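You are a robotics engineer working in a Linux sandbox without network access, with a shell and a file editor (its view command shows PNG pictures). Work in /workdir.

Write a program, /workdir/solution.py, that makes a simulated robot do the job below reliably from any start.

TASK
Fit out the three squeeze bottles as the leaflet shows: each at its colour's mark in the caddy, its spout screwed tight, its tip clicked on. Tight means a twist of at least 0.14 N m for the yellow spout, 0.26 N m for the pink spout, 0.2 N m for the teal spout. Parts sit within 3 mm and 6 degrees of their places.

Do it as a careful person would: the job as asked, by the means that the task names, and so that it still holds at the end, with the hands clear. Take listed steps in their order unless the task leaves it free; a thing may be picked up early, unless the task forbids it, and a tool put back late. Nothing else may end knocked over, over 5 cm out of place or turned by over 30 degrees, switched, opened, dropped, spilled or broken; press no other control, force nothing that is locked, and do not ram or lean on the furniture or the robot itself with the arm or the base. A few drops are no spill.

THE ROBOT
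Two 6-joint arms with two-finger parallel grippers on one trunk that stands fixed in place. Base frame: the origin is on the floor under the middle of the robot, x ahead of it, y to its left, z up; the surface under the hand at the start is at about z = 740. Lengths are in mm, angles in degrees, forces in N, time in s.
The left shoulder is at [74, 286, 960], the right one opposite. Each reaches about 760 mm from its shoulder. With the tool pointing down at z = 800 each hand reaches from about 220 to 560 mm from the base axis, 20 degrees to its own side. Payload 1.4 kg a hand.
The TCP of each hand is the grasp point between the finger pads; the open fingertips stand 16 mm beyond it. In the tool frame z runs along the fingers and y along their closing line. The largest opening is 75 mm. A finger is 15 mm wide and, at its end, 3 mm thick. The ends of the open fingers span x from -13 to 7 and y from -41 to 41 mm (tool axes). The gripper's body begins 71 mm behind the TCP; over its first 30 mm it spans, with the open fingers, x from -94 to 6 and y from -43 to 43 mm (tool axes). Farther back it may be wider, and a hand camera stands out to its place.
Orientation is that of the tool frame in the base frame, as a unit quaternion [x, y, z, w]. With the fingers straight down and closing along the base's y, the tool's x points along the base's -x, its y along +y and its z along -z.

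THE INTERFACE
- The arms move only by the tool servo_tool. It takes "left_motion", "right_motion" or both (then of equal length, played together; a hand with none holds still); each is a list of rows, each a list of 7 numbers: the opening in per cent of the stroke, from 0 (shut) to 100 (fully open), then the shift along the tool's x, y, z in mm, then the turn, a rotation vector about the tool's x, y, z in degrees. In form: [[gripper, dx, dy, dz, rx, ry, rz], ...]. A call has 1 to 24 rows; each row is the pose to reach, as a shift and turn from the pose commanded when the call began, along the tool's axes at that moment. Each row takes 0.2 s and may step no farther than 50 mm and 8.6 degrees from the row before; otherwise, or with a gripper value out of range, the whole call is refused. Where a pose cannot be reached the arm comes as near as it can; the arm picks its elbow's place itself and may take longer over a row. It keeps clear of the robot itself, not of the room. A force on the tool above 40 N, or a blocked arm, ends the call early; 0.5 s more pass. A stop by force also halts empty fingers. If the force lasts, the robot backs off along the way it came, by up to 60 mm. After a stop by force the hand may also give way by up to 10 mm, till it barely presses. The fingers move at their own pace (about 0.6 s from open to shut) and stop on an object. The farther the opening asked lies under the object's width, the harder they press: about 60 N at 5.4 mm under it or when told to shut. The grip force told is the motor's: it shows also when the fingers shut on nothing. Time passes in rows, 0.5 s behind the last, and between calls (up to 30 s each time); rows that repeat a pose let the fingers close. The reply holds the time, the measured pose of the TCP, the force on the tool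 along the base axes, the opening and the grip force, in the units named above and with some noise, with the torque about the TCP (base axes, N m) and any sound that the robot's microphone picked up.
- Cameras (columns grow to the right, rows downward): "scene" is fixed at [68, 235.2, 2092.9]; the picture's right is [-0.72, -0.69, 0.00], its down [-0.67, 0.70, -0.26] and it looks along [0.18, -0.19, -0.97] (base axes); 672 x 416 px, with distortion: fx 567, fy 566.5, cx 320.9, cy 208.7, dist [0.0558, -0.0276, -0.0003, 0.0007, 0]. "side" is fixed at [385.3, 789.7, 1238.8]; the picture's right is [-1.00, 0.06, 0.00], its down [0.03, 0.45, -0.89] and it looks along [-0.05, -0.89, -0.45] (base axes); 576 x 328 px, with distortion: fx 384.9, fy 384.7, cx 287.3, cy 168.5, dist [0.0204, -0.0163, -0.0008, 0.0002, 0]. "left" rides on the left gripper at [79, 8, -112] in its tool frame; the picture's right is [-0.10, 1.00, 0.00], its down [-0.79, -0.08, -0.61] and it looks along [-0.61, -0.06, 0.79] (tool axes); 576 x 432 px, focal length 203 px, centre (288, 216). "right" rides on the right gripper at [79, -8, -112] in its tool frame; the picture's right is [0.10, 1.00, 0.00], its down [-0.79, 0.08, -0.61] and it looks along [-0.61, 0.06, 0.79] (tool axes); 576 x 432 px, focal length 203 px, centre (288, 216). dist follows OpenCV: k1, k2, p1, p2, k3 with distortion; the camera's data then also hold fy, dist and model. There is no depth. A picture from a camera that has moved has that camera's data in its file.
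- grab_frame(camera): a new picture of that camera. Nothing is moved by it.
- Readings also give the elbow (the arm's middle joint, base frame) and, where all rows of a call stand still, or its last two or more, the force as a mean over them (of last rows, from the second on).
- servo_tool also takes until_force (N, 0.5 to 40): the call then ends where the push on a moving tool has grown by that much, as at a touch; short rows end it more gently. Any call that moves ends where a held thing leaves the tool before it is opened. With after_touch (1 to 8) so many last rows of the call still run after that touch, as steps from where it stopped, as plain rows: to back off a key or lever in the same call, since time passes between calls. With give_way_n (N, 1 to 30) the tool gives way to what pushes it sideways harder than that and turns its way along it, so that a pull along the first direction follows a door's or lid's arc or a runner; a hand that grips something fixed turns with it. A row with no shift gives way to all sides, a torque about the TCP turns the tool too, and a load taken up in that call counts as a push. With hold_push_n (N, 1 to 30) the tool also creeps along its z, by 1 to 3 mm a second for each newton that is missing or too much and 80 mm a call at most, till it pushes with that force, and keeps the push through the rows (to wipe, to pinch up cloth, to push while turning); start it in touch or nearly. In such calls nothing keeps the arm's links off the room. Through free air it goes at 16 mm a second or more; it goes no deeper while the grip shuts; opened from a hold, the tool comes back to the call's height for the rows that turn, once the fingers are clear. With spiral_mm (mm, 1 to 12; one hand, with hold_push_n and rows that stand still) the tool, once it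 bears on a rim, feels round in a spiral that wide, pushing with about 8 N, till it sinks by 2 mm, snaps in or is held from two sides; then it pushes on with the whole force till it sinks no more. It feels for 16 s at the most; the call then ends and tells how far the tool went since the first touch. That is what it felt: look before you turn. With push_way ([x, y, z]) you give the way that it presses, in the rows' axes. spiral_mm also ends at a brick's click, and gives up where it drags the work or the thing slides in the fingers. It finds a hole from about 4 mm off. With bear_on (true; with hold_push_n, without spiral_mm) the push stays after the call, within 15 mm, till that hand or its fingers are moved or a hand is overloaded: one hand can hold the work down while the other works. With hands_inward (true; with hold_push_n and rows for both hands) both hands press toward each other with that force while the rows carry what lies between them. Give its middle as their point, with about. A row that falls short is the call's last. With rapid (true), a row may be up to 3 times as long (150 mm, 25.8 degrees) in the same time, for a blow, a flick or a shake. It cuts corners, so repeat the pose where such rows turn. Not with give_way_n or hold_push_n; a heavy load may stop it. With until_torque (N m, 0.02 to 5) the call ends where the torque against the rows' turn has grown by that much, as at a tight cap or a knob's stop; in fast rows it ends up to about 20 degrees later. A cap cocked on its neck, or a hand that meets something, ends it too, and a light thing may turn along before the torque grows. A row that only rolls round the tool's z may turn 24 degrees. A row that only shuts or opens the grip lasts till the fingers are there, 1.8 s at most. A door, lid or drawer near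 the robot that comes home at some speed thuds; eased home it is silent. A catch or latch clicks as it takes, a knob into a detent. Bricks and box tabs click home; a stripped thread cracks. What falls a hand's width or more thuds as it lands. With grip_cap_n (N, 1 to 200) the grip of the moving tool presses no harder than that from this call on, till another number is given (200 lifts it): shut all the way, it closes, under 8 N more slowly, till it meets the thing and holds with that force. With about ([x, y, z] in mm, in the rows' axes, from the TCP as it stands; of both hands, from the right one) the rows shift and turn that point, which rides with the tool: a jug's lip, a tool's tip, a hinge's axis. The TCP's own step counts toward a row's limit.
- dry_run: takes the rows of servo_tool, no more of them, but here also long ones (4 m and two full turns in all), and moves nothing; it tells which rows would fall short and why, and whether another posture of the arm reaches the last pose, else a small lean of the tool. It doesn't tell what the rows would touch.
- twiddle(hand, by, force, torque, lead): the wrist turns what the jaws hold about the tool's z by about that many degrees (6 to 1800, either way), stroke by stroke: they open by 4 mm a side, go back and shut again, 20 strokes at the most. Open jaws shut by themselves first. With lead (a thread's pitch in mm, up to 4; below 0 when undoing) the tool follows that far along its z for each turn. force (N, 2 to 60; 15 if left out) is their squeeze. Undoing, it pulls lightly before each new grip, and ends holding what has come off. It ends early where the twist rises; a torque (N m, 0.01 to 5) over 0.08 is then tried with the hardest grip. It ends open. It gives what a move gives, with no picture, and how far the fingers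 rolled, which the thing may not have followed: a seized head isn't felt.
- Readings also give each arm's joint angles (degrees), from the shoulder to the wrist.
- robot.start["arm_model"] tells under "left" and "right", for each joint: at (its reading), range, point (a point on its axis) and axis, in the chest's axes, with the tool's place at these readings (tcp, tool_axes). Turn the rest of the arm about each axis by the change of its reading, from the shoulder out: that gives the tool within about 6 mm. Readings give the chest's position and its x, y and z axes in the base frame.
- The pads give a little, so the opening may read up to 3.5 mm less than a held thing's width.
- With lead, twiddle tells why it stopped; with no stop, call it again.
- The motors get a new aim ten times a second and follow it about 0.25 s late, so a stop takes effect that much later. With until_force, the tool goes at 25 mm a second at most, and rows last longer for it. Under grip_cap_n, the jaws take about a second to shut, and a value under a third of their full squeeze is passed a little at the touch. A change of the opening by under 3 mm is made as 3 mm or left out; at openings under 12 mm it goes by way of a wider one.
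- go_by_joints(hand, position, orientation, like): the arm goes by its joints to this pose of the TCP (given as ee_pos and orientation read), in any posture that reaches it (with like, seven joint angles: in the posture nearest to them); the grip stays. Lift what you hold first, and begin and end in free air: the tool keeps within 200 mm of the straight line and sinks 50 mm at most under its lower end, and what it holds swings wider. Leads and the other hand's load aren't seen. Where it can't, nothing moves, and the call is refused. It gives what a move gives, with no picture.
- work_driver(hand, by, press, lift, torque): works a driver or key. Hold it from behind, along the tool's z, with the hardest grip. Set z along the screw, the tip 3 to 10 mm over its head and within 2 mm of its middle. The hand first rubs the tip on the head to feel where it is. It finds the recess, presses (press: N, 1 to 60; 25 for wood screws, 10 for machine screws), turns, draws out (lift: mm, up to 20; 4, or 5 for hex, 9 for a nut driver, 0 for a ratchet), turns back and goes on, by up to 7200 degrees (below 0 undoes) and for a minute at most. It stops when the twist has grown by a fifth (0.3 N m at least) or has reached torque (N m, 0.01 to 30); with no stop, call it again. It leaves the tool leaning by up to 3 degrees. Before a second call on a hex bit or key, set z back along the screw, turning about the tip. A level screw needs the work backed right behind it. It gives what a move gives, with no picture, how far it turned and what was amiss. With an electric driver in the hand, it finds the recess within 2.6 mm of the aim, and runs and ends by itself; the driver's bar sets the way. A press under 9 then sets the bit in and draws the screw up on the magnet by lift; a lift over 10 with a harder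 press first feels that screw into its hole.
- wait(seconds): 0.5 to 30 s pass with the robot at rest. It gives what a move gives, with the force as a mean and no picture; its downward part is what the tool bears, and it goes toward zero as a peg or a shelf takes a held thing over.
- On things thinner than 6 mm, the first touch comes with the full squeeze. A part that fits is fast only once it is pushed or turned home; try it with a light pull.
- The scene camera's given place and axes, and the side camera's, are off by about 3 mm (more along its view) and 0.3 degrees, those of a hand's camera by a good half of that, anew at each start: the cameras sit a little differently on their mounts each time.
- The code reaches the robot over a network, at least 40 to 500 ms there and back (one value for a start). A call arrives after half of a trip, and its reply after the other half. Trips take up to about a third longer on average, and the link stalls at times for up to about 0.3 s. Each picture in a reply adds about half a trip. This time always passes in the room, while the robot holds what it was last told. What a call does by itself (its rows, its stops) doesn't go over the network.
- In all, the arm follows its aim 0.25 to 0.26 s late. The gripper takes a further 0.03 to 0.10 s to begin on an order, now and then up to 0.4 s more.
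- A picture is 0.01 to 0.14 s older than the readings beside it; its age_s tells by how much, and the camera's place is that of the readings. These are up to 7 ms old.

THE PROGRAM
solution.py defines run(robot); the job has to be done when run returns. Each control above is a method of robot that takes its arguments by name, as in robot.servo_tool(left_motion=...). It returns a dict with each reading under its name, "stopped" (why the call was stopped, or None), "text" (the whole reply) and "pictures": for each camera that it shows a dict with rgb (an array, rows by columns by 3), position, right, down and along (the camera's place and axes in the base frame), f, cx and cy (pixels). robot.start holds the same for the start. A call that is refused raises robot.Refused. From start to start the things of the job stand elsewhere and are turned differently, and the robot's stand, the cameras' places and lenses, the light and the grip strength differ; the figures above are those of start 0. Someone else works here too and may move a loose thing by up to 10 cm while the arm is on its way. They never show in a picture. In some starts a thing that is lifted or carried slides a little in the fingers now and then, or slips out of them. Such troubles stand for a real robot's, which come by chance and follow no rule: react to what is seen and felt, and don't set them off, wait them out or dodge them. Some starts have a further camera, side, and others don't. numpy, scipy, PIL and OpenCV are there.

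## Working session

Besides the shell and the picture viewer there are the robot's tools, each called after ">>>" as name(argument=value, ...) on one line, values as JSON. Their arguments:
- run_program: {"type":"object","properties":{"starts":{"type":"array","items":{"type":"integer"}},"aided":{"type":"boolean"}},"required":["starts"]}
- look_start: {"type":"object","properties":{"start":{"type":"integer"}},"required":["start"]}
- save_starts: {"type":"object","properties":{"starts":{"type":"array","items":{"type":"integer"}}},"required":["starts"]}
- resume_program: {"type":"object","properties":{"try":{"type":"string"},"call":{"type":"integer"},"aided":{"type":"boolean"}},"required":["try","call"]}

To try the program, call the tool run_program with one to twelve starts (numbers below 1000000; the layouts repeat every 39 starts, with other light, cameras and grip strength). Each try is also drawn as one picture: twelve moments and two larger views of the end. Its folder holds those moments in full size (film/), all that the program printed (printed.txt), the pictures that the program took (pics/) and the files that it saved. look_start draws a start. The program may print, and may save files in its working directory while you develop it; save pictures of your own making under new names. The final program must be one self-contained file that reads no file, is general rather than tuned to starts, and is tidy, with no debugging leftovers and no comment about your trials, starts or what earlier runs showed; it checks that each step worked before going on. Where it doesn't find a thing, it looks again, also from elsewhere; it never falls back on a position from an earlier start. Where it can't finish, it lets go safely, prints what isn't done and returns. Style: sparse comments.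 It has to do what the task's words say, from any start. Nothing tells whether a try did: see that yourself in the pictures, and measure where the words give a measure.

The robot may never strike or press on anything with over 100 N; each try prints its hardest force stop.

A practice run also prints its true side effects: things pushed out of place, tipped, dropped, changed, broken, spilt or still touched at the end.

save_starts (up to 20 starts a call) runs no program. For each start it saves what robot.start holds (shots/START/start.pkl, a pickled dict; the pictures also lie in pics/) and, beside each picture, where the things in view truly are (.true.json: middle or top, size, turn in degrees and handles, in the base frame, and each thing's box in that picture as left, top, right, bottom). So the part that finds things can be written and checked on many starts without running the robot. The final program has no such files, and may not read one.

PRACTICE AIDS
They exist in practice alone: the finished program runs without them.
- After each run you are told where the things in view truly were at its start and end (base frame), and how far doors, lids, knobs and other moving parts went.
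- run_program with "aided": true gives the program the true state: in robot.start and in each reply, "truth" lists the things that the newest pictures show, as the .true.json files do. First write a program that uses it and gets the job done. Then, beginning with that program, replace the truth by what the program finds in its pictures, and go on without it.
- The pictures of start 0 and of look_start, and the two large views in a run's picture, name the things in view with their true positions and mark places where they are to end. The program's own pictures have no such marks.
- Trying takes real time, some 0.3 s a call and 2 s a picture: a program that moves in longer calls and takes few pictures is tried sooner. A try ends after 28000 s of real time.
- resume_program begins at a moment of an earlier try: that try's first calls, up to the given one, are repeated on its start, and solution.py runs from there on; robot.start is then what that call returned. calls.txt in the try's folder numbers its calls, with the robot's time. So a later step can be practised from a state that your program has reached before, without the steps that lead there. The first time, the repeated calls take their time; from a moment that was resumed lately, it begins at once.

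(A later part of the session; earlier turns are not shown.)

View /workdir/runs/034_start1010/film.png

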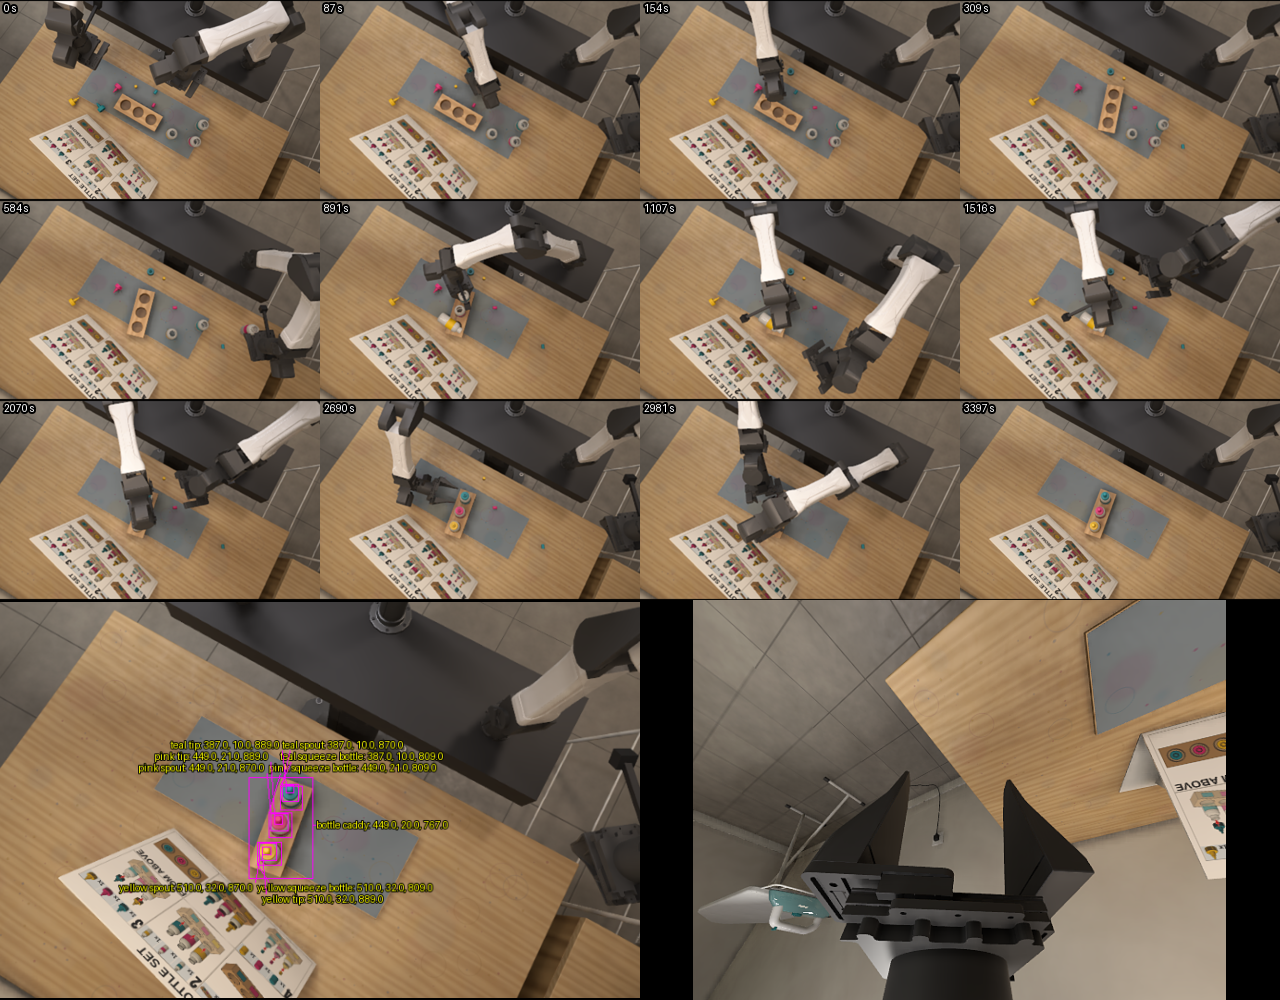

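```bash
cd /workdir; cp solution.py dev/final_034.py; ls runs/034_start1010 | head; head -c 1500 runs/034_start1010/calls.txt; wc -l dev/src/*
```

```text
calls.txt
film
film.png
pics
printed.txt
solution.py
1 0.1 s grab_frame
2 0.2 s grab_frame
3 3.3 s servo_tool
4 5.3 s servo_tool
5 5.3 s grab_frame
6 8.8 s servo_tool
7 8.9 s grab_frame
8 11.1 s servo_tool
9 11.2 s grab_frame
10 14.4 s servo_tool
11 14.5 s grab_frame
12 18.4 s servo_tool
13 18.4 s grab_frame
14 22.3 s servo_tool
15 26.5 s servo_tool
16 26.6 s grab_frame
17 30.0 s servo_tool
18 30.1 s grab_frame
19 32.3 s servo_tool
20 32.4 s grab_frame
21 35.5 s servo_tool
22 35.5 s grab_frame
23 39.4 s servo_tool
24 39.5 s grab_frame
25 55.2 s servo_tool
26 55.3 s grab_frame
27 60.9 s servo_tool
28 61.9 s servo_tool
29 62.0 s grab_frame
30 63.5 s servo_tool
31 63.6 s grab_frame
32 65.8 s servo_tool
33 65.9 s grab_frame
34 67.4 s servo_tool
35 69.4 s servo_tool
36 70.8 s servo_tool
37 72.0 s servo_tool
38 73.2 s servo_tool
39 75.1 s servo_tool
40 75.2 s grab_frame
41 81.0 s servo_tool
42 84.8 s servo_tool
43 84.8 s grab_frame
44 87.3 s servo_tool
45 88.5 s servo_tool
46 91.0 s servo_tool
47 91.1 s grab_frame
48 96.3 s servo_tool
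49 96.4 s grab_frame
50 100.8 s servo_tool
51 100.9 s grab_frame
52 102.8 s servo_tool
53 102.8 s grab_frame
54 104.3 s servo_tool
55 105.7 s servo_tool
56 107.7 s servo_tool
57 109.0 s servo_tool
58 110.2 s servo_tool
59 112.2 s servo_tool
60 114.2 s servo_tool
61 114.3 s grab_frame
62 120.1 s servo_tool
63 121.7 s servo_tool
64 121.8 s grab_frame
65 123.8 s servo_tool
66 125.0 s servo_tool
67 126.4 s servo_tool
68 127.6 s servo_tool
69 128.6 s servo_tool
70 130.8 s servo_tool
71 130.9 s grab_frame
72    204 dev/src/a_geometry.py
   164 dev/src/b_shapes.py
   304 dev/src/c_pictures.py
   280 dev/src/d_arm.py
   396 dev/src/e_world.py
   149 dev/src/f_parts.py
   102 dev/src/g_survey.py
   226 dev/src/h_plan.py
   177 dev/src/i_station.py
   259 dev/src/j_handle.py
   380 dev/src/k_fit.py
   167 dev/src/l_run.py
  2808 total
```

```bash
cd /workdir/dev; cat src/k_fit.py
```

```text
# ---------------------------------------------------------------- fitting

THREAD, TWIST_MARGIN = 500, 0.21
PRESSING_GRIP, PRESSING_OPENING, PUSHES = (12, 0, 9), 24.0, (7, 13, 17, 21, 25, 29)
ASIDES = [(0, 0), (0, 0), (1.3, 0), (-1.3, 0), (0, 1.2), (0, -1.2), (2.6, 0), (-2.6, 0)]


def upright_near(start, firmness, tilt=0.004):
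    """What is expected of a part that stands upright near start; firmness weighs its shift from there."""
    return lambda T: np.r_[(T[:3, 3] - start[:3, 3]) @ firmness, T[:2, 2] / tilt]


def fit_upright(shot, part, start):
    """Fits a part that stands upright at a known height."""
    return fit_part(part, start, [shot], upright_near(start, np.diag([0.5, 0.5, 10])), (5, 3, 2, 1.5), 0.1)


def measure_fitted(world, shot, colour):
    """Measures where a bottle and its spout stand; if they are far off, the whole caddy has shifted."""
    stack = [part for part in (world.parts[colour, shape] for shape in HANDLING) if part.on_caddy is not None]
    for i, part in enumerate(stack[:2]):
        if showing(shot, part, part.T)[0] < 0.25:
            continue
        T, share = fit_upright(shot, part, part.T)
        if share < 0.25:
            T, share = max((T, share), fit_upright(shot, part, nearby(shot, part, (3, 7, 12))), key=lambda fit: fit[1])
        shift = (T[:3, 3] - part.T[:3, 3]) * [1, 1, 0]
        note('fitted', part, share, confirmed([shot], part, T), shift)
        if share > 0.2 and norm((T[:3, 3] - seat_of(world, part)[:3, 3])[:2]) < 4:
            for each in stack[i:]:
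                world.fix(each, shifted(each.T, shift))
        elif share > 0.4:
            world.shift_caddy(shift)
            note('caddy shifted', shift)
        world.note_solids(shot)


def lookouts(world, holder, tool):
    """Two postures in which the free hand's camera sees the held part and the one under it from different sides."""
    arm, part, found = world.other(holder), holder.held, []
    bodies = [holder.body(), holder.body(holder.solve(tool))]
    ways = itertools.product((160, 200, 250, 320), (8, 18, 30, 42), (0, 20, -20, 38, -38), (0, 18))
    ways = sorted((far / 200 + abs(slope - 18) / 60 + abs(skew) / 150 + dip / 200, far, slope, skew, dip)
                  for far, slope, skew, dip in ways)
    for heading in range(0, 360, 15):
        for cost, far, slope, skew, dip in ways:
            R = attitude(heading + skew, 52 - slope + dip)
            T = pose(R, part.point(0) - far * direction(90 + slope, heading) - R @ arm.camera[:3, 3])
            a = arm.solve(T)
            if leeway(a) > 4 and all(world.gap(arm, a, opening=75, beside=body) > 22 for body in bodies):
                shot = world.foresee(arm, T)
                seen = min(in_view(shot, each, *outline(shot, each.shape, each.T)[:2]).mean()
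                           for each in (part, world.under(part)))
                if seen > 0.15:
                    found.append((cost + 0.5 / seen, heading, a))
                    break
    pairs = [(p[0] + q[0] + 2 / (abs(np.sin(rad(p[1] - q[1]))) + 0.01) + norm(p[2] - q[2]) / 4, p, q)
             for p, q in itertools.combinations(found, 2)]
    for _, p, q in sorted(pairs, key=lambda pair: pair[0])[:6]:
        if arm.route(arm.joints, p[2], 7) and arm.route(p[2], q[2], 7):
            note('lookouts', p[:2], q[:2], [f[1] for f in found], desc(arm.tool(p[2])), desc(arm.tool(q[2])))
            return [p[2], q[2]]
    note('few lookouts', len(found))
    return next(([a] for _, _, a in by_cost(found)[:4] if arm.route(arm.joints, a, 7)), [])


def measure_over(world, holder, postures):
    """Measures the held part against the one under it, in pictures of both hands."""
    part, arm = holder.held, world.other(holder)
    under, shots = world.under(part), [world.look(holder)]
    measure_held(shots[0])
    if part.shape is BOTTLE:
        return
    for a in sorted(postures, key=lambda a: norm(a - arm.joints)):
        arm.opening = 75.0
        if np.abs(a - arm.joints).max() < rad(5) or arm.travel(a):
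            shots.append(world.look(arm))
    for shot in shots:
        firmness = np.c_[np.eye(3) / 3, unit(under.middle - shot.eye) / 0.3]
        T, _ = fit_part(under, under.T, [shot], upright_near(under.T, firmness), (6, 4, 2, 1.5), 0.05)
        note('  under', _, T[:3, 3] - under.T[:3, 3])
        shot.T = shifted(shot.T, under.T[:3, 3] - T[:3, 3])
        world.note_solids(shot)

    def fitted(start):
        def prior(T):
            return np.r_[(T[:3, 3] - start[:3, 3]) / 3, (T[:3, 2] - start[:3, 2]) / 0.06]

        doubts = [1.0] + [0.05] * len(shots[1:]) if shots[1:] else 0.05
        return fit_part(part, start, shots, prior, (6, 4, 2.5, 1.5, 1.5), doubts)

    T, share = fitted(part.T)
    old = part.T  # dev
    if share < 0.4 and shots[1:]:
        depths = [shifted(part.T, mm * unit(part.middle - shots[0].eye)) for mm in range(-21, 22, 3)]
        other = fitted(max(depths, key=lambda T: sum(overlap(shot, part, T) for shot in shots[1:])))
        note('  depth', share, other[1], other[0][:3, 3] - T[:3, 3])
        if other[1] > share + 0.05:
            T, share = other
    note('  over', share, T[:3, 3] - old[:3, 3], angle(T[:3, 2], old[:3, 2]), 'tilt', angle(T[:3, 2], UP), T[:3, 3] - under.T[:3, 3], truth(part), truth(under), 'call', len(REC[0].log))
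    if share > 0.2:
        holder.grasp, part.T = inv(holder.tool()) @ T, T
    world.last_shots = [s.T for s in shots]  # dev


def at_rim(arm, tool, seat, slant, out, depth):
    """The tool's pose with the held part slanted toward the arm's side, so far out and with its low edge so deep.

    At the end of the arm's reach the part also leans along the arm, by as little as will do."""
    across = unit(cross(UP, seat[:3, 3] - arm_base(arm.hand)))
    height = HANDLING[arm.held.shape].entry + SPOUT_BORE * np.sin(rad(abs(slant))) - depth
    foot = seat[:3, 3] + across * np.sign(slant) * out + UP * height
    tools = [tool_for(arm, pose(rot(across * rad(lean)) @ rot(cross(UP, across) * rad(slant)), foot), tool)
             for lean in (0, 3, -3, 6, -6, 9, -9)]
    return next((T for T in tools if leeway(arm.solve(lifted(T, 8))) > 3), tools[0])


def best_slant(world, arm, tool):
    """A spout has little play on its neck: it is hooked over it at a slant, where the arm can do that."""
    part, seat = arm.held, seat_of(world, arm.held)

    def room(slant):
        tools = [at_rim(arm, tool, seat, slant, out, depth) for out, depth in ((3, -9), (-4, 6))]
        return (min(room_at(world, arm, tools, (part, world.under(part)), arm.width, 3.0), 12)
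                + leeway(arm.solve(at_rim(arm, tool, seat, slant, 0, 0))) / 10)

    for size in (16, 11) if part.shape is SPOUT else ():
        rooms = {slant: room(slant) for slant in (size, -size)}
        if max(rooms.values()) > 3:
            return max(rooms, key=rooms.get)
    return 0


def nudge(arm, joint, way, mm):
    """Moves the held part's foot so far along a way by one joint alone, which friction cannot lead astray."""
    point = arm.grasp[:3, 3] if arm.held else PAD_MIDDLE
    step = np.eye(6)[joint] * mm / (arm.levers(arm.joints, point)[:3, joint] @ way)
    shares = np.linspace(0, 1, int(abs(mm) / 2.5) + 2)[1:]
    arm.follow([arm.joints + step * share for share in shares], rest=2, learn=False)


def line_up(world, arm, tool, postures, slant, aside):
    """Brings the held part over the rim, so that the shoulder alone lowers it to where it goes in; gives that pose."""
    part = arm.held
    for _ in range(4):
        measure_over(world, arm, postures)
        foot, seat = arm.grasp[:3, 3], shifted(seat_of(world, part), [*aside, 0])
        goal = at_rim(arm, tool, seat, slant, 3, 2 if slant else 0)
        swing = unit(arm.levers(arm.joints, foot)[:3, 1])
        over = shifted(goal, swing * 7 / swing[2])
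        off, askew = norm(apply(over, foot) - part.point(0)), angle(over[:3, :3] @ arm.grasp[:3, 2], part.axis)
        if askew > 2.5 or off > 6:
            arm.line(over, 5, partly=True)
        miss = arm.settle(over, 0.8 if slant else 0.4, foot, swing, 0.15)
        note('  off', off, askew, miss)
        if off < (9 if slant else 4) and askew < 6 and miss < (1.3 if slant else 0.8):
            break
    return goal


def holds_fast(world, arm, part, rise):
    """Lifts a gripped part off its place; if the one under it comes along, lowers both again and tells so."""
    start = arm.tool()
    arm.line(lifted(start, rise), 4, partly=True)
    short = start[2, 3] + rise - arm.tool()[2, 3]
    if short > 5:
        nudge(arm, 1, UP, short)
    if part.shape is BOTTLE:
        return False
    under = world.under(part)
    raised = shifted(under.T, arm.tool()[:3, 3] - start[:3, 3])
    shots = [world.locate(world.snap(each)) for each in world.arms.values()]
    gains = [overlap(shot, under, raised) - overlap(shot, under, under.T)
             for shot in shots if showing(shot, under, under.T)[0] > 0.1]
    note('pulled', np.array(gains) * 10, truth(under), truth(part))
    if sum(gains) < 0.05:
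        return False
    arm.line(start, 4, partly=True)
    return True


def dip_onto(world, arm, tool, postures, slant, aside):
    """One try at putting the held part on; tells whether it went down."""
    part, entry = arm.held, HANDLING[arm.held.shape].entry
    goal = line_up(world, arm, tool, postures, slant, aside)
    seat = shifted(seat_of(world, part), [*aside, 0])
    above = lambda: part.T[2, 3] - seat[2, 3]
    astray = lambda: norm((part.T[:3, 3] - seat[:3, 3])[:2])
    rim = (goal @ arm.grasp)[2, 3] - seat[2, 3]
    if slant:
        for _ in range(3):
            if above() > rim:
                nudge(arm, 1, -UP, above() - rim + 1)
        note('  hooked', above() - rim, (part.T[:3, 3] - seat[:3, 3])[:2], truth(part), truth(world.under(part)))
        nudge(arm, 0, -unit(part.axis * [1, 1, 0]), 7)
        note('  swept', above() - rim, (part.T[:3, 3] - seat[:3, 3])[:2], truth(part), truth(world.under(part)))
        nudge(arm, 1, -UP, 3)
        arm.line(at_rim(arm, tool, seat, np.sign(slant) * 0.1, -1.5, entry + 1), 2, partly=True)
    elif part.shape is BOTTLE:
        nudge(arm, 1, -UP, above() - rim + 3)
        for height in 17, 0.5:
            if astray() < 4.5:
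                arm.line(lifted(arm.tool(), height - above()), 4, partly=True)
    else:
        nudge(arm, 1, -UP, above() + 1)
    if 1.5 < above() < entry - 1 and astray() < 6:
        arm.bear(2, 3, 0)
    note('  dipped', above(), (part.T[:3, 3] - seat[:3, 3])[:2])
    world.loosen('caddy', 1.5, 1)
    if postures:
        measure_over(world, arm, [world.other(arm).joints])
        seat = seat_of(world, part)
    note('put', part, 'slant', slant, 'left', above(), (part.T[:3, 3] - seat[:3, 3])[:2], truth(part), truth(world.under(part)))
    return above() < min(0.67 * entry, 14) and astray() < 5 or holds_fast(world, arm, part, max(entry + 7 - above(), 9))


def put_on(world, grasp, tool):
    """Puts the held part in its place, and tries again where it comes to rest on the rim."""
    arm, part = grasp.arm, grasp.arm.held
    go(world, arm, lifted(tool, HANDLING[part.shape].entry + 12))
    slant = best_slant(world, arm, tool)
    if slant:
        arm.line(at_rim(arm, tool, seat_of(world, part), slant, 3, -9), 5, partly=True)
    postures = [] if part.shape is BOTTLE else lookouts(world, arm, tool)
    if not any(dip_onto(world, arm, tool, postures, slant, aside) for aside in ASIDES):
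        raise Trouble(f'the {part} does not go on')


def leave(world, grasp):
    """Lets go of a part that is in its place."""
    arm, part = grasp.arm, grasp.arm.held
    arm.held, part.done = None, part.shape is BOTTLE
    world.fix(part, seat_of(world, part))
    arm.release(grasp.width + 9, HANDLING[part.shape].approach)
    measure_fitted(world, world.look(arm), part.colour)
    note('left', part, truth(part))


def turned(arm, T, part, degrees, step=7.0):
    """Joint angles for turning the tool from T clockwise about a part's axis."""
    S = pose(np.eye(3), part.T[:3, 3] - T[:3, 1] * local(T, part.T[:3, 3])[1])
    path = [arm.solve(S @ pose(rz(-rad(d)), [0, 0, 0]) @ inv(S) @ T)
            for d in np.linspace(0, degrees, int(abs(degrees) / step) + 2)]
    return list(itertools.takewhile(lambda a: leeway(a) > 0, path))


def reach_for(world, grasp, part, heading, opening, approach):
    """Brings the open fingers around a part that is in the caddy."""
    def sight(shot):
        if shot:
            measure_fitted(world, shot, part.colour)
        return grasp.tool(plumb(part), heading)

    grasp.arm.opening = opening
    close_in(world, grasp.arm, sight, grasp.point, approach)


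def grip_fitted(grasp, part, force):
    width = grasp.arm.grip(0, grip_cap_n=force)
    grasp.arm.steadies = part
    if not grasp.width - 5 < width < grasp.width + 3:
        raise Trouble(f'the grip missed the {part}')


def turn_back(stroke, spout, heading):
    """Opens the fingers and turns them from a heading back to the stroke's start."""
    arm = stroke.grasp.arm
    arm.grip(TURNING_OPENING)
    tools = [stroke.grasp.tool(plumb(spout), h)
             for h in np.linspace(heading, stroke.start, int((stroke.start - heading) / 8) + 2)]
    arm.follow([a for a in map(arm.solve, tools[1:]) if leeway(a) > 0])
    arm.settle(tools[-1], 1.5, stroke.grasp.point, tries=2)


def spin_on(world, spout):
    """Turns a spout down its thread; pressed into its hole, the bottle stays put till the spout seats."""
    strokes = by_cost(best_stroke(world, arm, spout) for arm in world.arms.values())
    if not strokes:
        raise Trouble(f'no hand can turn the {spout}')
    stroke = strokes[0]
    arm, bottle = stroke.grasp.arm, world.under(spout)
    note('stroke', arm.hand, stroke.grasp.lean, stroke.start, stroke.span)
    reach_for(world, stroke.grasp, spout, stroke.start, TURNING_OPENING, HANDLING[SPOUT].approach)
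    while True:
        grip_fitted(stroke.grasp, spout, 45)
        path = turned(arm, arm.tool(), spout, stroke.span)
        arm.follow(path[:1] * 2 + path, rest=2, learn=False, press=np.minimum(np.arange(1, len(path) + 3) * 4, 10))
        arm.bear(5, 0)
        spout.turn += stroke.span
        world.fix(spout, lifted(bottle.T, max(HANDLING[SPOUT].seat - spout.turn / 120, HANDLING[SPOUT].home)))
        note('spun', spout.turn, arm.width, apply(arm.tool(), stroke.grasp.point) - spout.point(stroke.grasp.height))
        if spout.turn >= THREAD:
            break
        turn_back(stroke, spout, stroke.start - stroke.span)
    arm.release(TURNING_OPENING, HANDLING[SPOUT].approach)
    world.loosen('caddy', 3, 2)
    measure_fitted(world, world.look(arm), spout.colour)
    note('spun on', truth(spout), truth(bottle))


def twist_felt(world):
    """The twist about the upright that both hands feel."""
    return min(abs(arm.reading('ft_torque')[2]) for arm in world.arms.values())


def tighten(world, spout):
    """One hand holds the bottle while the other turns the spout, till both feel well over its twist."""
    slack, pairing = 0.0, best_pairing(world, spout.colour)
    if not pairing:
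        slack, pairing = 2.5, best_pairing(world, spout.colour, 2.5)
    if not pairing:
        raise Trouble(f'the hands cannot both get at the {spout}')
    bottle, stroke, goal = world.under(spout), pairing.stroke, TWIST[spout.colour] + TWIST_MARGIN
    holder, arm = pairing.grasp.arm, stroke.grasp.arm
    note('PAIR', spout.colour, slack, pairing.cost, holder.hand, pairing.heading, pairing.grasp.lean, stroke.grasp.lean, stroke.start, stroke.span)
    reach_for(world, pairing.grasp, bottle, pairing.heading, HOLD_OPENING - 2 * slack, HOLD_APPROACH)
    grip_fitted(pairing.grasp, bottle, 35)
    reach_for(world, stroke.grasp, spout, stroke.start, TURNING_OPENING - 2 * slack, HANDLING[SPOUT].approach)
    for _ in range(int(THREAD / stroke.span) + 3):
        grip_fitted(stroke.grasp, spout, 60)
        path, twist = turned(arm, arm.tool(), spout, stroke.span, 3.0), 0.0
        while path and twist < goal:
            count = int((goal - twist) / 0.07) + 1
            arm.follow(path[:count], rest=2, learn=False)
            path, twist = path[count:], twist_felt(world)
            note('  twist', twist, arm.reading('ft_torque')[2], holder.reading('ft_torque')[2], len(path))
        arm.bear(0)
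        if twist >= goal:
            break
        turn_back(stroke, spout, stroke.start - stroke.span)
    arm.release(TURNING_OPENING - 2 * slack, HANDLING[SPOUT].approach)
    arm.park()
    holder.release(HOLD_OPENING - 2 * slack, HOLD_APPROACH)
    world.loosen('caddy', 3, 2)
    shot = world.look(holder)
    measure_fitted(world, shot, spout.colour)
    T, share = fit_part(spout, spout.T, [shot], upright_near(spout.T, np.diag([2, 2, 1 / 6]), 0.02),
                        (8, 5, 3, 2, 1.5), 0.05)
    note('tightened', twist, share, T[2, 3] - spout.T[2, 3], truth(spout), truth(bottle))
    if twist < goal or share > 0.3 and T[2, 3] - spout.T[2, 3] > 3:
        spout.turn = 0.0
        raise Trouble(f'the {spout} does not come tight')


def best_press(world, tip):
    """The grasp and tool's pose by which a tip is best pushed home, or None."""
    options = []
    for arm, lean in itertools.product(world.arms.values(), (0, 10, 20, 30, 40)):
        grasp = Grasp(arm, TIP, lean, PRESSING_GRIP)
        found = best_tool(world, grasp, tip, plumb(tip), range(0, 360, 10), 5, -6.0, 5.0)
        if found:
            options.append((found[0] + lean / 30, grasp, bearing(found[1][:3, 1]) - 90))
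    return min(options, key=lambda o: o[0], default=None)


def click_on(world, tip):
    """Grips a tip from above and pushes harder and harder till it snaps in; one that will not is taken off again."""
    press = best_press(world, tip)
    if not press:
        raise Trouble(f'no hand can push the {tip} home')
    _, grasp, heading = press
    arm = grasp.arm
    reach_for(world, grasp, tip, heading, PRESSING_OPENING, HANDLING[TIP].approach)
    grip_fitted(grasp, tip, 60)
    note('PRESS', arm.hand, grasp.lean, heading, truth(tip), truth(world.under(tip)))
    for push in PUSHES:
        arm.bear(push - 3, push)
        if tip.snapped:
            break
    arm.bear(push / 2, 0)
    note('pressed', push, tip.snapped, truth(tip), truth(world.under(tip)))
    hold = inv(arm.tool()) @ tip.T
    if not (tip.snapped or holds_fast(world, arm, tip, 13)):
        tip.forget()
        arm.held, arm.grasp, arm.steadies, tip.T = tip, hold, None, arm.tool() @ hold
        raise Trouble(f'the {tip} does not click on')
    arm.release(PRESSING_OPENING, HANDLING[TIP].approach)
    world.fix(tip, home_of(world, tip))
```

```bash
cd /workdir/dev; cat src/l_run.py; cat /workdir/runs/034_start1010/printed.txt
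```

```text
# ---------------------------------------------------------------- the job

ROUNDS = 24


def carry_out(planner, move, onward):
    world, part = planner.world, planner.part
    part.moves += 1
    part.failed.append(move.grasp)
    describe(world, part, move, move.last)
    try:
        take(world, part, move.grasp, move.pick)
    except Shifted:
        note('SHIFTED', part)
        return
    planned = move  # dev
    move = planner.amended(move, as_held(move.grasp.arm), onward)
    if not move:
        raise Trouble(f'the {part} has swung in the fingers')
    if move is not planned: describe(world, part, move._replace(pick=planned.pick), move.last)
    if move.last:
        put_on(world, move.grasp, move.place)
        leave(world, move.grasp)
    else:
        set_down(world, move.grasp, move.place)
    part.failed.pop()


def teeters(world, part):
    """Tells whether a part lies on the board's very edge, where a jolt could send it rolling."""
    belly = part.point(part.shape.sections[0][-1, 0] / 2)
    beyond = (np.abs(local(world.places['board'], belly)) - BOARD_HALF)[:2].max()
    return abs(part.tilt - 90) < 15 and abs(beyond) < 3 and belly[2] - part.shape.radius > BOARD_TOP - 3


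def clear_away(world, station):
    """Sets aside what teeters, and then what is in the way at a station; tells whether anything was moved."""
    world.reserved, moves = station.reserved(), sum(part.moves for part in world.parts.values())
    for part in sorted(world.loose(), key=lambda part: not teeters(world, part)) * 2:
        if (part.moves < 4 and station.covers(part)
                or part.moves < 2 and (teeters(world, part) or station.in_the_way(part))):
            if not part.ends_known:
                find_open_end(world, part)
            planner, onward = Planner(world, part), station.planner(part)
            move = planner.way_out(onward)
            if move:
                carry_out(planner, move, onward)
    return sum(part.moves for part in world.parts.values()) > moves


def make_room(world):
    """Chooses where the caddy is worked at, clears what is in the way there and brings the caddy."""
    for _ in range(4):
        station = world.station = world.station or choose_station(world)
        while clear_away(world, station) and not station.reached:
            survey(world)
        if station.reached:
            return
        world.station = None
        carry = not any(map(station.covers, world.loose())) and best_carry(world, station.C)
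        if carry:
            move_caddy(world, *carry[1:])
            world.carried_to.append(station.C)
    raise Trouble('the caddy cannot be brought to where both hands can work')


def advance(world, waiting):
    """Makes one move with one of these parts."""
    for odd, part in itertools.product((False, True), sorted(waiting, key=lambda part: part.moves // 3)):
        if part.T is None or part.moves > 8:
            continue
        if not part.ends_known:
            find_open_end(world, part)
        planner = Planner(world, part)
        move = planner.next_move(odd)
        if move:
            return carry_out(planner, move, planner)
    raise Trouble(f'no way to take the {waiting[0]}')


def work(world):
    """Goes on with the job from where it stands, in the leaflet's order."""
    if not world.marks_read:
        raise Trouble('the marks on the caddy cannot be read')
    make_room(world)
    for shape, finish in (BOTTLE, None), (SPOUT, tighten), (TIP, click_on):
        stage_mark(world, shape)
        parts = [part for part in world.parts.values() if part.shape is shape and not part.done]
        while waiting := [part for part in parts if part.on_caddy is None]:
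            advance(world, waiting)
        for part in parts:
            if shape is SPOUT and part.turn < THREAD:
                spin_on(world, part)
            if finish and not part.snapped:
                finish(world, part)
            part.done = True


def put_away(world, arm):
    """Sets down what a hand holds, at rest if there is a way, else as it lies in the fingers."""
    part = arm.held
    if supported(world, part) and norm(part.point(0) - seat_of(world, part)[:3, 3]) < 12:
        if part.shape is BOTTLE or holds_fast(world, arm, part, 12):
            return leave(world, as_held(arm))
    arm.line(lifted(arm.tool(), 20), 6, partly=True)
    move = Planner(world, part).detour([Move(0.0, as_held(arm))], None)
    if move:
        return set_down(world, move.grasp, move.place)
    spots = free_spots(world, part, [arm.hand], 8)
    for lean, spot, heading in itertools.product((0, 20, -20), spots, range(-90, 91, 30)):
        tool = grounded(world, arm, pose(attitude(heading, lean), np.r_[spot, TABLE]))
        if room_at(world, arm, (tool, lifted(tool, 25)), (part, 'floor'), arm.width + 8) > ROOM:
            go(world, arm, lifted(tool, 25))
            arm.line(tool, 5)
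            arm.held = None
            part.forget()
            return arm.release(arm.width + 10, 50)
    raise Trouble(f'no place to set the {part} down')


def let_go(world):
    """Frees both hands, the upper one first."""
    for arm in sorted(world.arms.values(), key=lambda arm: -arm.tool()[2, 3]):
        if arm.held and arm.grip(0) > 4:
            put_away(world, arm)
        elif arm.held or arm.steadies:
            if arm.held:
                arm.held.forget()
            arm.held = None
            arm.release(arm.width + 12, 45)
        elif world.gap(arm, arm.joints) < 15:
            arm.line(backed(arm.tool(), 40), 7, partly=True)


def attempt(step, *arguments):
    """Carries out a step; gives what went wrong in it, or None."""
    try:
        step(*arguments)
    except Exception as trouble:
        print('Trouble:', trouble)
        trouble_mark(trouble)
        return repr(trouble)
    return None


def go_on(world):
    """Frees the hands, checks the whole scene and does what is left to do."""
    let_go(world)
    survey(world)
    world.finished = all(part.done for part in world.parts.values())
    if not world.finished:
        work(world)


def run(robot):
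    world, troubles = World(robot), []
    while not world.finished and len(troubles) < ROUNDS and (len(troubles) < 5 or len(set(troubles[-5:])) > 1):
        troubles.append(attempt(go_on, world))
    for _ in range(3):
        if not attempt(let_go, world):
            break
    for arm in world.arms.values():
        attempt(arm.park)
    undone = [str(part) for part in world.parts.values() if not part.done]
    print('Not done: ' + ', '.join(undone) if undone else 'All three bottles are fitted out.')
Trouble: the left arm was stopped
Trouble: the caddy is not where it was
Trouble: the left arm was stopped
Trouble: the left arm was stopped
Trouble: the right arm was stopped
Trouble: the right arm was stopped
Trouble: the grip missed the yellow spout
Trouble: the left arm was stopped
All three bottles are fitted out.
```

```bash
cd /workdir/dev; cat n.sh; for r in /workdir/runs/033_start{108,124,145,140}; do echo $r; grep -E "PAIR|  twist|tightened" $r/printed.txt | cut -c1-150; done | head -120
```

```text
#!/bin/bash
# n.sh RUN [from-pattern] [lines] ; X = further lines to leave out
f=/workdir/runs/$1/notes.txt
grep -v "^   cand\|^station\|^  File\|^    \|^Trace\|^  shares\|^  check\|^  caddy check\|^SURVEY\|^DUMP${X:+\|$X}" $f | sed 's/np.float64//g; s/np.int64//g; s/  */ /g; s/\[ /[/g; s/ \]/]/g; s/\.0,/,/g; s/\.0\]/]/g; s/\. / /g; s/\.\]/]/g; s/yellow /y/g; s/pink /p/g; s/teal /t/g' | if [ -n "$2" ]; then grep -m1 -A${3:-20} "$2"; else tail -n ${3:-12}; fi | cut -c1-${W:-170}
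/workdir/runs/033_start108
/workdir/runs/033_start124
/workdir/runs/033_start145
/workdir/runs/033_start140
```

```bash
cd /workdir/dev; cat debug.py; cat e5.py; cat src/d_arm.py
```

```text
import pickle, time, traceback
np.set_printoptions(precision=2, suppress=True, linewidth=170)


class Recorder:
    def __init__(s, robot):
        s.robot, s.start, s.Refused, s.log, s.truth = robot, robot.start, robot.Refused, [], {}
        s.base = 0; s.world = None; REC[0] = s; s.keep('start', {}, robot.start)

    def keep(s, name, k, r):
        for t in r.get('truth', []):
            s.truth[t['name']] = t
        r = dict(r)
        if 'pictures' in r:
            r['pictures'] = {c: dict(p, rgb=cv2.imencode('.png', p['rgb'])[1]) for c, p in r['pictures'].items() if c in SIDE}
        if s.world and s.log and not isinstance(s.log[-1][2], str): s.log[-1][2]['_state'] = state(s.world)
        s.log.append((name, k, r))

    def __getattr__(s, name):
        def call(**k):
            try:
                r = getattr(s.robot, name)(**k)
            except s.Refused as e:
                s.log.append((name, k, str(e)))
                raise
            s.keep(name, k, r)
            return r
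        return call

    def save(s):
        pickle.dump(s.log, open('log.pkl', 'wb'))


def true_frame(w, rec):
    """Takes the program's frame to the true one, by the board."""
    b = rec.truth['bottle board']; B = w.places['board']
    T = pose(rz(rad(b['yaw'])), b['centre'])
    if T[:3, 0] @ B[:3, 0] < 0: T = T @ pose(rz(np.pi), [0, 0, 0])
    return T @ inv(B)


def compare(w, rec, parts=None):
    G = true_frame(w, rec); out = []
    for p in parts or w.parts.values():
        t = rec.truth.get(str(p).replace('bottle', 'squeeze bottle'))
        if p.T is None or t is None: out.append(f'{p}: {"NOT FOUND" if p.T is None else "no truth"}'); continue
        out.append('%s: %.2f %s t%d/%d' % (p, getattr(p, 'score', 0), (apply(G, p.middle) - t['centre']).round(1), round(p.tilt), t['tilt']))
    if not parts:
        t = rec.truth['bottle caddy']; C = G @ w.places['caddy']
        out.append('caddy %s yaw %.1f t%.0f/%d' % ((C[:3, 3] - t['centre']).round(1), (np.degrees(np.arctan2(C[1, 0], C[0, 0])) - t['yaw'] + 180) % 360 - 180, angle(C[:3, 2], UP), t['tilt']))
    return ' | '.join(out)


NOTES = []


def note(*a):
    NOTES.append(' '.join('%.2f' % x if isinstance(x, float) else str(np.round(x, 1)) if isinstance(x, np.ndarray) else str(x) for x in a))


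def save_notes():
    open('notes.txt', 'w').write('\n'.join(NOTES) + '\n')


REC = [None]
def truth(p):
    t = REC[0] and REC[0].truth.get(str(p).replace('bottle', 'squeeze bottle'))
    return 'true %s y%d t%d' % (t['centre'], t['yaw'], t['tilt']) if t else ''
def desc(T): return '%s l%d' % (T[:3, 3].round().astype(int), angle(-T[:3, 2], UP) * np.sign(-T[2, 0]))
def describe(w, part, m, last):
    note('MOVE', part, 'last' if last else 'via', m.grasp.arm.hand, round(m.grasp.lean), m.grasp.point, desc(m.pick), '>', desc(m.place), 'cost', m.cost, 'call', len(REC[0].log) if REC[0] else '', truth(part))
def snapshot(shot, point):
    if not hasattr(shot, 'rgb'): return ''
    u, v = shot.project(point).round().astype(int); name = 'snap%d.png' % len(NOTES)
    cv2.imwrite(name, cv2.getRectSubPix(shot.rgb, (40, 40), (float(u), float(v)))[..., ::-1]); return name


class Keep(pickle.Pickler):
    def persistent_id(s, o):
        if isinstance(o, Recorder): return 'robot'
        if isinstance(o, Shape): return o.name.upper()
        if isinstance(o, type) and globals().get(o.__name__) is o: return o.__name__
def dump(w, tag):
    reply, w.reply = w.reply, None
    with open(tag + '.pkl', 'wb') as f: Keep(f).dump((w, REC[0].truth, REC[0].base + len(REC[0].log) - 1))
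    w.reply = reply; note('DUMP', tag, 'call', REC[0].base + len(REC[0].log) - 1, 't', reply['time_s']); save_notes()
def load(rec, path):
    u = type('U', (pickle.Unpickler,), {'persistent_load': lambda s, n: rec if n == 'robot' else globals()[n]})
    w, t, rec.base = u(open('/workdir/runs/' + path + '.pkl', 'rb')).load(); w.reply = rec.start; rec.truth = {**t, **rec.truth}
    for h, a in w.arms.items(): a.error = w.errors[w.SLOT[h]]
    rec.world = w
    return w
def sounds(r): return {k[-22:]: v for k, v in r.items() if v and 'allow' not in k and not k.startswith(('left_', 'right_', 'chest', 'time', 'text', 'truth', 'pictures', '_'))}
def force(arm): r = arm.world.reply; return np.array(r.get(arm.hand + '_mean force', r[arm.hand + '_wrist_force']))
def stage_mark(w, shape):
    if REC[0] and not any(p.on_caddy is not None for p in w.parts.values() if p.shape is shape): dump(w, shape.name)
def trouble_mark(t):
    if not isinstance(t, Trouble): note('CRASH', traceback.format_exc()[-900:]); print(traceback.format_exc()[-500:])
    note('TROUBLE', t, 'call', REC[0].base + len(REC[0].log) - 1, traceback.extract_tb(t.__traceback__)[-2].name); save_notes()
def state(w):
    return dict(parts={str(p): p.T for p in w.parts.values() if p.T is not None}, places=dict(w.places), tools={h: a.tool() for h, a in w.arms.items()},
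                shot=getattr(w, 'last_shot_T', None), shots=getattr(w, 'last_shots', None), errors=w.errors.copy())
_look, _init = World.look, World.__init__
def _looking(w, arm, **k):
    shot = _look(w, arm, **k); w.last_shot_T = shot.T; return shot
def _starting(w, robot):
    _init(w, robot); robot.world = w
World.look, World.__init__ = _looking, _starting
job = run
def run(robot):
    rec = Recorder(robot)
    try: job(rec)
    except Exception: note(traceback.format_exc()[-700:])
    finally: rec.save(); save_notes()
ROUNDS = 12
_tighten, _click = tighten, click_on
def tighten(w, s): dump(w, 'spun_' + s.colour); _tighten(w, s)
def click_on(w, s): dump(w, 'tip_' + s.colour); _click(w, s)


# ---------------------------------------------------------------- moving an arm

FRICTION = rad([0.35, 1.2, 0.9, 0.7, 0.55, 0.55])
STICK_SLIP = rad([0.12, 0.5, 0.35, 0.15, 0.13, 0.13])
BACKLASH = rad(0.13)
STIFFNESS = np.array([80.0, 80, 80, 10, 10, 10]) * 1000
# Spread of an arm's errors: joint offsets, base shift and tilt, tool shift and turn, and the joints' passing play.
ARM_SPREAD = np.r_[rad([2.0] * 6), [6.0] * 3, rad([0.3] * 2), [1.5] * 3, rad([0.6] * 3), rad([0.16] * 6)]
LEVER_LENGTHS = np.array([500.0, 550, 400, 240, 180, 120])
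PAD_MIDDLE = np.array([0.0, 0.0, 9.0])
RANDOM = np.random.default_rng(0)
Body = collections.namedtuple('Body', 'centres radii tool tool_read width')


class Trouble(Exception):
    """A step went wrong; the scene has to be looked at again."""


class Stopped(Trouble):
    """An arm has met something or lost what it held."""


class Shifted(Trouble):
    """A part lies a little otherwise than planned for."""


def between(A, B, step, turn=7.0):
    """Poses on the straight way from A to B."""
    shift, spin = B[:3, 3] - A[:3, 3], rotvec(B[:3, :3] @ A[:3, :3].T)
    n = int(max(norm(shift) / step, np.degrees(norm(spin)) / turn)) + 1
    return [pose(rot(spin * s) @ A[:3, :3], A[:3, 3] + shift * s) for s in np.arange(1, n + 1) / n]


def search_way(from_start, from_goal, free):
    """Grows ways from both ends at random till two of them can be joined."""
    ends = np.array([from_start[0][0], from_goal[0][0]])
    for ways, others in [(from_start, from_goal), (from_goal, from_start)] * 600:
        if RANDOM.random() < 0.5:
            way = ways[RANDOM.integers(len(ways))]
            a = way[-1] + RANDOM.normal([0, -0.05, 0, 0, 0, 0], RANDOM.uniform(0.03, 0.2))
        else:
            aim = RANDOM.uniform(ends.min(0) - rad([35, 50, 40, 40, 40, 30]),
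                                 ends.max(0) + rad([35, 0, 20, 40, 40, 30]))
            way = min(ways, key=lambda way: norm(way[-1] - aim))
            a = way[-1] + (aim - way[-1]) * min(1, 0.5 / norm(aim - way[-1]))
        if leeway(a) > 1 and free(way[-1], a):
            ways.append(way + [a])
            other = min(others, key=lambda way: norm(way[-1] - a))
            if free(a, other[-1]):
                return (ways[-1] + other[::-1])[::1 if ways is from_start else -1][1:]
    return None


class Arm:
    def __init__(self, world, hand, error):
        self.world, self.hand, self.error = world, hand, error
        self.aim = self.read()
        self.opening = 75.0
        self.held = self.grasp = self.steadies = None
        self.lag = {1: FRICTION.copy(), -1: -FRICTION}
        self.last_way = np.zeros(6)
        self.seen_at = self.joints
        self.camera = self.given_camera = self.blank = None

    def reading(self, name):
        return np.array(self.world.reply[f'{self.hand}_{name}'], float)

    def read(self):
        return pose(Rotation.from_quat(self.reading('orientation')).as_matrix(), self.reading('ee_pos'))

    @property
    def joints(self):
        a = ik(self.hand, self.read())
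        if a is None:
            q, s = self.reading('joint angles'), SIDE[self.hand]
            a = rad([-s * q[0], q[1], q[3] - 90, q[4] - 90, s * (q[5] - 90), s * q[6]])
        return a - BACKLASH * self.last_way

    @property
    def width(self):
        return float(self.reading('gripper_width'))

    @property
    def engaged(self):
        return self.held or self.steadies

    def tool(self, a=None, error=None):
        """The tool's true pose."""
        e = self.error if error is None else error
        T = fk(self.hand, (self.joints if a is None else a) + e[:6] + e[17:])
        return moved(T, np.r_[e[6:11], 0], arm_base(self.hand)) @ pose(rot(e[14:17]), e[11:14])

    def solve(self, T):
        """The joint angles that bring the tool truly to T, or None."""
        e, base = self.error, arm_base(self.hand)
        a = ik(self.hand, inv(moved(np.eye(4), np.r_[e[6:11], 0], base)) @ T @ inv(pose(rot(e[14:17]), e[11:14])))
        return None if a is None else a - e[:6] - e[17:]

    def body(self, a=None, width=None):
        """What the other arm has to keep clear of."""
        a = self.joints if a is None else a
        return Body(*arm_balls(self.hand, a), self.tool(a), fk(self.hand, a), width or self.width)

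    def levers(self, a, point):
        """How a point of the tool shifts and turns with each joint."""
        a = a + self.error[:6]
        return jacobian(self.hand, a, apply(fk(self.hand, a), point))

    def send(self, aims, **options):
        """Plays poses as rows; tells whether all of them ran."""
        if self.aim is None:
            self.regain()
        dense = []
        for T in aims:
            dense += between(dense[-1] if dense else self.aim, T, 48, 8.4)
        while dense:
            part, dense = dense[:24], dense[24:]
            steps = [inv(self.aim) @ T for T in part]
            rows = [[self.opening / 0.75, *D[:3, 3].tolist(), *np.degrees(rotvec(D[:3, :3])).tolist()] for D in steps]
            reply = self.world.call('servo_tool', **{self.hand + '_motion': rows}, **options)
            self.aim = part[-1]
            if reply['stopped'] or any('out of reach' in key for key in reply):
                note('STOPPED', reply['stopped'], [v for key, v in reply.items() if 'out of reach' in key])
                self.aim = None
                return False
        return True

    def regain(self):
        """After a stop the commanded pose is unknown: gives it anew."""
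        T = self.read()
        self.world.call('go_by_joints', hand=self.hand, position=T[:3, 3].tolist(),
                        orientation=Rotation.from_matrix(T[:3, :3]).as_quat().tolist())
        self.aim = T

    def follow(self, path, rest=3, learn=True, press=0.0):
        """Moves through joint angles, each joint led by as much as its friction holds it back.

        The soft joints are led on farther so as to press down by so many newtons (one value, or one a row)."""
        if self.aim is None:
            self.regain()
        start = self.joints
        turned, way, aims = start.copy(), np.zeros(6), []
        idle = start + BACKLASH * self.last_way + (self.lag[1] + self.lag[-1]) / 2
        for a, force in zip(path, np.broadcast_to(press, len(path))):
            moving = np.abs(a - turned) > rad(0.12)
            way[moving], turned[moving] = np.sign(a - turned)[moving], a[moving]
            led = np.where(way == 0, idle, turned + np.where(way > 0, self.lag[1], self.lag[-1]) + BACKLASH * way)
            if force:
                led = led - force * self.levers(a, PAD_MIDDLE)[2] / STIFFNESS
            aims.append(fk(self.hand, np.clip(led, LOW, HIGH)))
        if not self.send(aims + aims[-1:] * rest):
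            raise Stopped(f'the {self.hand} arm was stopped')
        stirred = np.abs(self.joints - start) > rad(0.1)
        self.last_way = np.where(stirred & (way != 0), way, self.last_way)
        if learn and rest > 1 and not (self.held and self.held.shape is Caddy):
            short = turned - self.joints
            for s in (1, -1):
                change = np.where(stirred, 0.35 * short, s * rad(0.15)) * (way == s)
                self.lag[s] = s * np.clip(s * (self.lag[s] + change), 0.1 * FRICTION, 2.5 * FRICTION)

    def straight(self, A, B, step):
        """Joint angles on the straight way from A to B, as far as the arm reaches."""
        return list(itertools.takewhile(lambda a: leeway(a) > -1, map(self.solve, between(A, B, step))))

    def line(self, T, step, partly=False):
        path = self.straight(self.tool(), T, step)
        if not partly and leeway(self.solve(T)) <= -1:
            raise Trouble('a straight move is out of reach')
        if path:
            self.follow(path)

    def bear(self, *forces):
        """Stays where it is and presses down by these forces in turn."""
        self.follow([self.joints] * len(forces), rest=2, learn=False, press=forces)

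    def route(self, start, goal, room):
        """Joint angles by which the arm, with what it holds, gets from start to goal clear of everything."""
        other = self.world.other(self)
        given = dict(but=(self.held, other.held), opening=max(self.width, 0 if self.held else self.opening),
                     beside=other.body(), load=self.held and apply(self.grasp, self.held.shape.cloud))
        ends = [(a, self.world.gaps(self, a, **given) - 1) for a in (start, goal)]
        ends = [(a, np.minimum(gaps, max(gaps.min(), 0) + room / 3)) for a, gaps in ends]

        def free(a, b):
            sweep, share, spare = np.abs(b - a) @ LEVER_LENGTHS + 1, 0.0, 0.0
            while share < 1:
                share = min(share + max(spare, 24) / sweep, 1.0)
                q = a + (b - a) * share
                need = np.minimum(*[gaps + np.degrees(np.abs(q - end).max()) * room / 30 for end, gaps in ends])
                spare = (self.world.gaps(self, q, **given) - np.minimum(need, room)).min()
                if spare < 0:
                    return False
            return True

        def raised(a):
            T = self.tool(a)
            above = [self.solve(W) for W in (lifted(T, 40), backed(T, 50), lifted(T, 90), lifted(T, 150))]
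            folded = [a + rad([0, -t, t / 2, t / 2, 0, 0]) for t in (12, 25, 45)]
            folded += [a - rad([0, t, 0, 0, 0, 0]) for t in (12, 25)]
            return [a] + [q for q in above + folded if leeway(q) > 1 and free(a, q)]

        if free(start, goal):
            return [goal]
        near_start, near_goal = raised(start), raised(goal)
        for a, b in sorted(itertools.product(near_start, near_goal),
                           key=lambda p: norm(p[0] - start) + norm(p[1] - goal)):
            if free(a, b):
                return [a, b, goal]
        return search_way([[start, a] for a in near_start], [[goal, b] for b in near_goal], free) if room < 10 else None

    def travel(self, goal):
        """Goes to these joint angles if there is a free way; tells whether there was."""
        stops = self.route(self.joints, goal, 18)
        if not stops and self.world.other(self).park(insist=False):
            stops = self.route(self.joints, goal, 18)
        stops = stops or self.route(self.joints, goal, 7)
        if not stops: note('NO WAY', np.degrees(self.joints), np.degrees(goal))
        if stops:
            self.pass_through(stops, 3)
        return bool(stops)

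    def pass_through(self, stops, rest):
        path = [self.joints]
        for b in stops:
            a = path[-1]
            ends = np.array([fk(self.hand, q)[:3, 3] for q in np.linspace(a, b, 6)])
            n = max(norm(np.diff(ends, axis=0), axis=1).sum() / (22 if self.held else 30), np.degrees(norm(b - a)) / 6)
            if n > 0.01:
                s = np.linspace(0, 1, int(n) + 3)[1:]
                path += [a + (b - a) * share for share in (s + s * s * (3 - 2 * s)) / 2]
        self.follow(path[1:] or path, rest)

    def park(self, insist=True):
        """Folds a free arm out of the way, after the other one if need be; tells whether it moved."""
        goal = rad([40 * SIDE[self.hand], 0, 0, -10, 0, 0])
        if self.engaged or np.abs(self.joints - goal).max() < rad(5):
            return False
        stops = self.route(self.joints, goal, 18)
        if not stops and insist and self.world.other(self).park(insist=False):
            return self.park(insist=False)
        stops = stops or self.route(self.joints, goal, 7)
        if stops:
            self.pass_through(stops, 1)
        return bool(stops)

    def settle(self, T, within, point=PAD_MIDDLE, way=UP, along=1.0, tries=5):
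        """Works a point of the tool toward its place at the pose T; gives the miss that is left.

        A miss along the given way counts only by the share along, and a turn about the upright hardly at all."""
        W = np.diag([1.0, 1, 1, 20, 20, 8])
        W[:3, :3] -= (1 - along) * np.outer(way, way)
        for left in range(tries, -1, -1):
            now, a = self.tool(), self.joints
            miss = W @ np.r_[apply(T, point) - apply(now, point), rotvec(T[:3, :3] @ now[:3, :3].T)]
            if not left or max(norm(miss[:3]), norm(miss[3:]) - 0.2) < within:
                break
            J, options = W @ self.levers(a, point), []
            for chosen in list(itertools.product((0, 1), repeat=6))[1:]:
                step = np.linalg.solve((J * chosen).T @ (J * chosen) + 20 * np.eye(6), (J * chosen).T @ miss)
                if (np.abs(step) > rad(0.12)).sum() == sum(chosen) and leeway(a + step) >= min(leeway(a), -4):
                    options.append((norm(J @ step - miss) ** 2 + norm(J * STICK_SLIP * chosen) ** 2, step))
            if not options:
                break
            step = min(options, key=lambda o: o[0])[1]
            self.follow([a + step * share for share in ((0.5, 1) if np.abs(step).max() > rad(0.8) else (1,))], rest=2)
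        return norm(miss[:3])

    def grip(self, opening, **options):
        if self.aim is None:
            self.regain()
        self.opening = opening
        self.send([self.aim] * 2, **options)
        return self.width

    def release(self, opening, retreat):
        self.grip(min(opening, 75.0))
        self.steadies = None
        self.line(backed(self.tool(), retreat), 7, partly=True)
```

```bash
cd /workdir/dev; for r in /workdir/runs/033_start{108,124,145}; do echo $r; grep -E "PAIR|  twist|tightened" $r/notes.txt | cut -c1-60; done | head -110; grep -n "TWIST =" -r src
```

```text
/workdir/runs/033_start108
PAIR pink 0.00 4.42 left 65 -62 8 -13.17 50.00
  twist 0.39 0.39 -0.39 11
  twist 0.46 0.52 -0.46 9
  twist 0.48 0.51 -0.48 8
tightened 0.48 0.77 0.29 true [451.0, -8.0, 870.0] y63 t0 tr
PAIR yellow 0.00 3.86 left 70 -62 0 -16.26 40.00
  twist 0.18 0.20 -0.18 10
  twist 0.23 0.26 -0.23 7
  twist 0.28 0.32 -0.28 5
  twist 0.57 0.62 -0.57 4
tightened 0.57 0.58 1.21 true [395.0, 18.0, 870.0] y-142 t0 
PAIR teal 0.00 5.20 left 75 -70 26 10.76 50.00
  twist 0.07 0.07 -0.07 12
  twist 0.02 0.09 -0.02 7
  twist 0.05 0.06 -0.05 1
  twist 0.01 0.04 -0.01 0
  twist 0.11 0.11 -0.11 12
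  twist 0.18 0.24 -0.18 7
  twist 0.30 0.36 -0.30 3
  twist 0.45 0.45 -0.46 1
tightened 0.45 0.77 0.23 true [507.0, -38.0, 870.0] y-63 t0 
/workdir/runs/033_start124
PAIR pink 0.00 4.36 right 295 -62 0 73.72 50.00
  twist 0.39 0.39 -0.39 11
  twist 0.46 0.48 -0.46 9
  twist 0.47 0.52 -0.47 8
tightened 0.47 0.80 0.10 true [380.0, 72.0, 870.0] y-142 t0 
PAIR yellow 0.00 3.43 right 295 -62 0 80.97 60.00
  twist 0.17 0.24 -0.17 17
  twist 0.24 0.27 -0.24 14
  twist 0.34 0.41 -0.34 12
  twist 0.72 0.81 -0.72 11
tightened 0.72 0.67 -0.05 true [436.0, 96.0, 870.0] y29 t0 t
PAIR teal 0.00 3.55 right 295 -70 0 55.34 60.00
  twist 0.26 0.31 -0.26 16
  twist 0.37 0.38 -0.37 13
  twist 0.37 0.37 -0.37 12
  twist 0.41 0.41 -0.41 11
  twist 0.76 0.81 -0.76 10
tightened 0.76 0.68 -0.02 true [322.0, 48.0, 870.0] y83 t0 t
/workdir/runs/033_start145
PAIR pink 0.00 4.09 left 65 -62 8 -10.82 60.00
  twist 0.36 0.41 -0.36 15
  twist 0.45 0.48 -0.45 13
  twist 0.47 0.54 -0.47 12
tightened 0.47 0.85 0.03 true [348.0, -57.0, 870.0] y47 t0 t
PAIR yellow 0.00 4.28 left 65 -62 8 -11.95 50.00
  twist 0.20 0.21 -0.20 13
  twist 0.26 0.30 -0.26 10
  twist 0.54 0.60 -0.54 8
tightened 0.54 0.79 -0.05 true [289.0, -34.0, 870.0] y137 t0
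PAIR teal 0.00 4.64 left 70 -62 0 -18.92 60.00
  twist 0.25 0.25 -0.29 16
  twist 0.33 0.41 -0.33 13
  twist 0.38 0.38 -0.39 11
  twist 0.67 0.73 -0.67 10
tightened 0.67 0.81 -0.32 true [404.0, -81.0, 870.0] y89 t0 
src/b_shapes.py:11:TWIST = {'pink': 0.26, 'yellow': 0.14, 'teal': 0.2}
```

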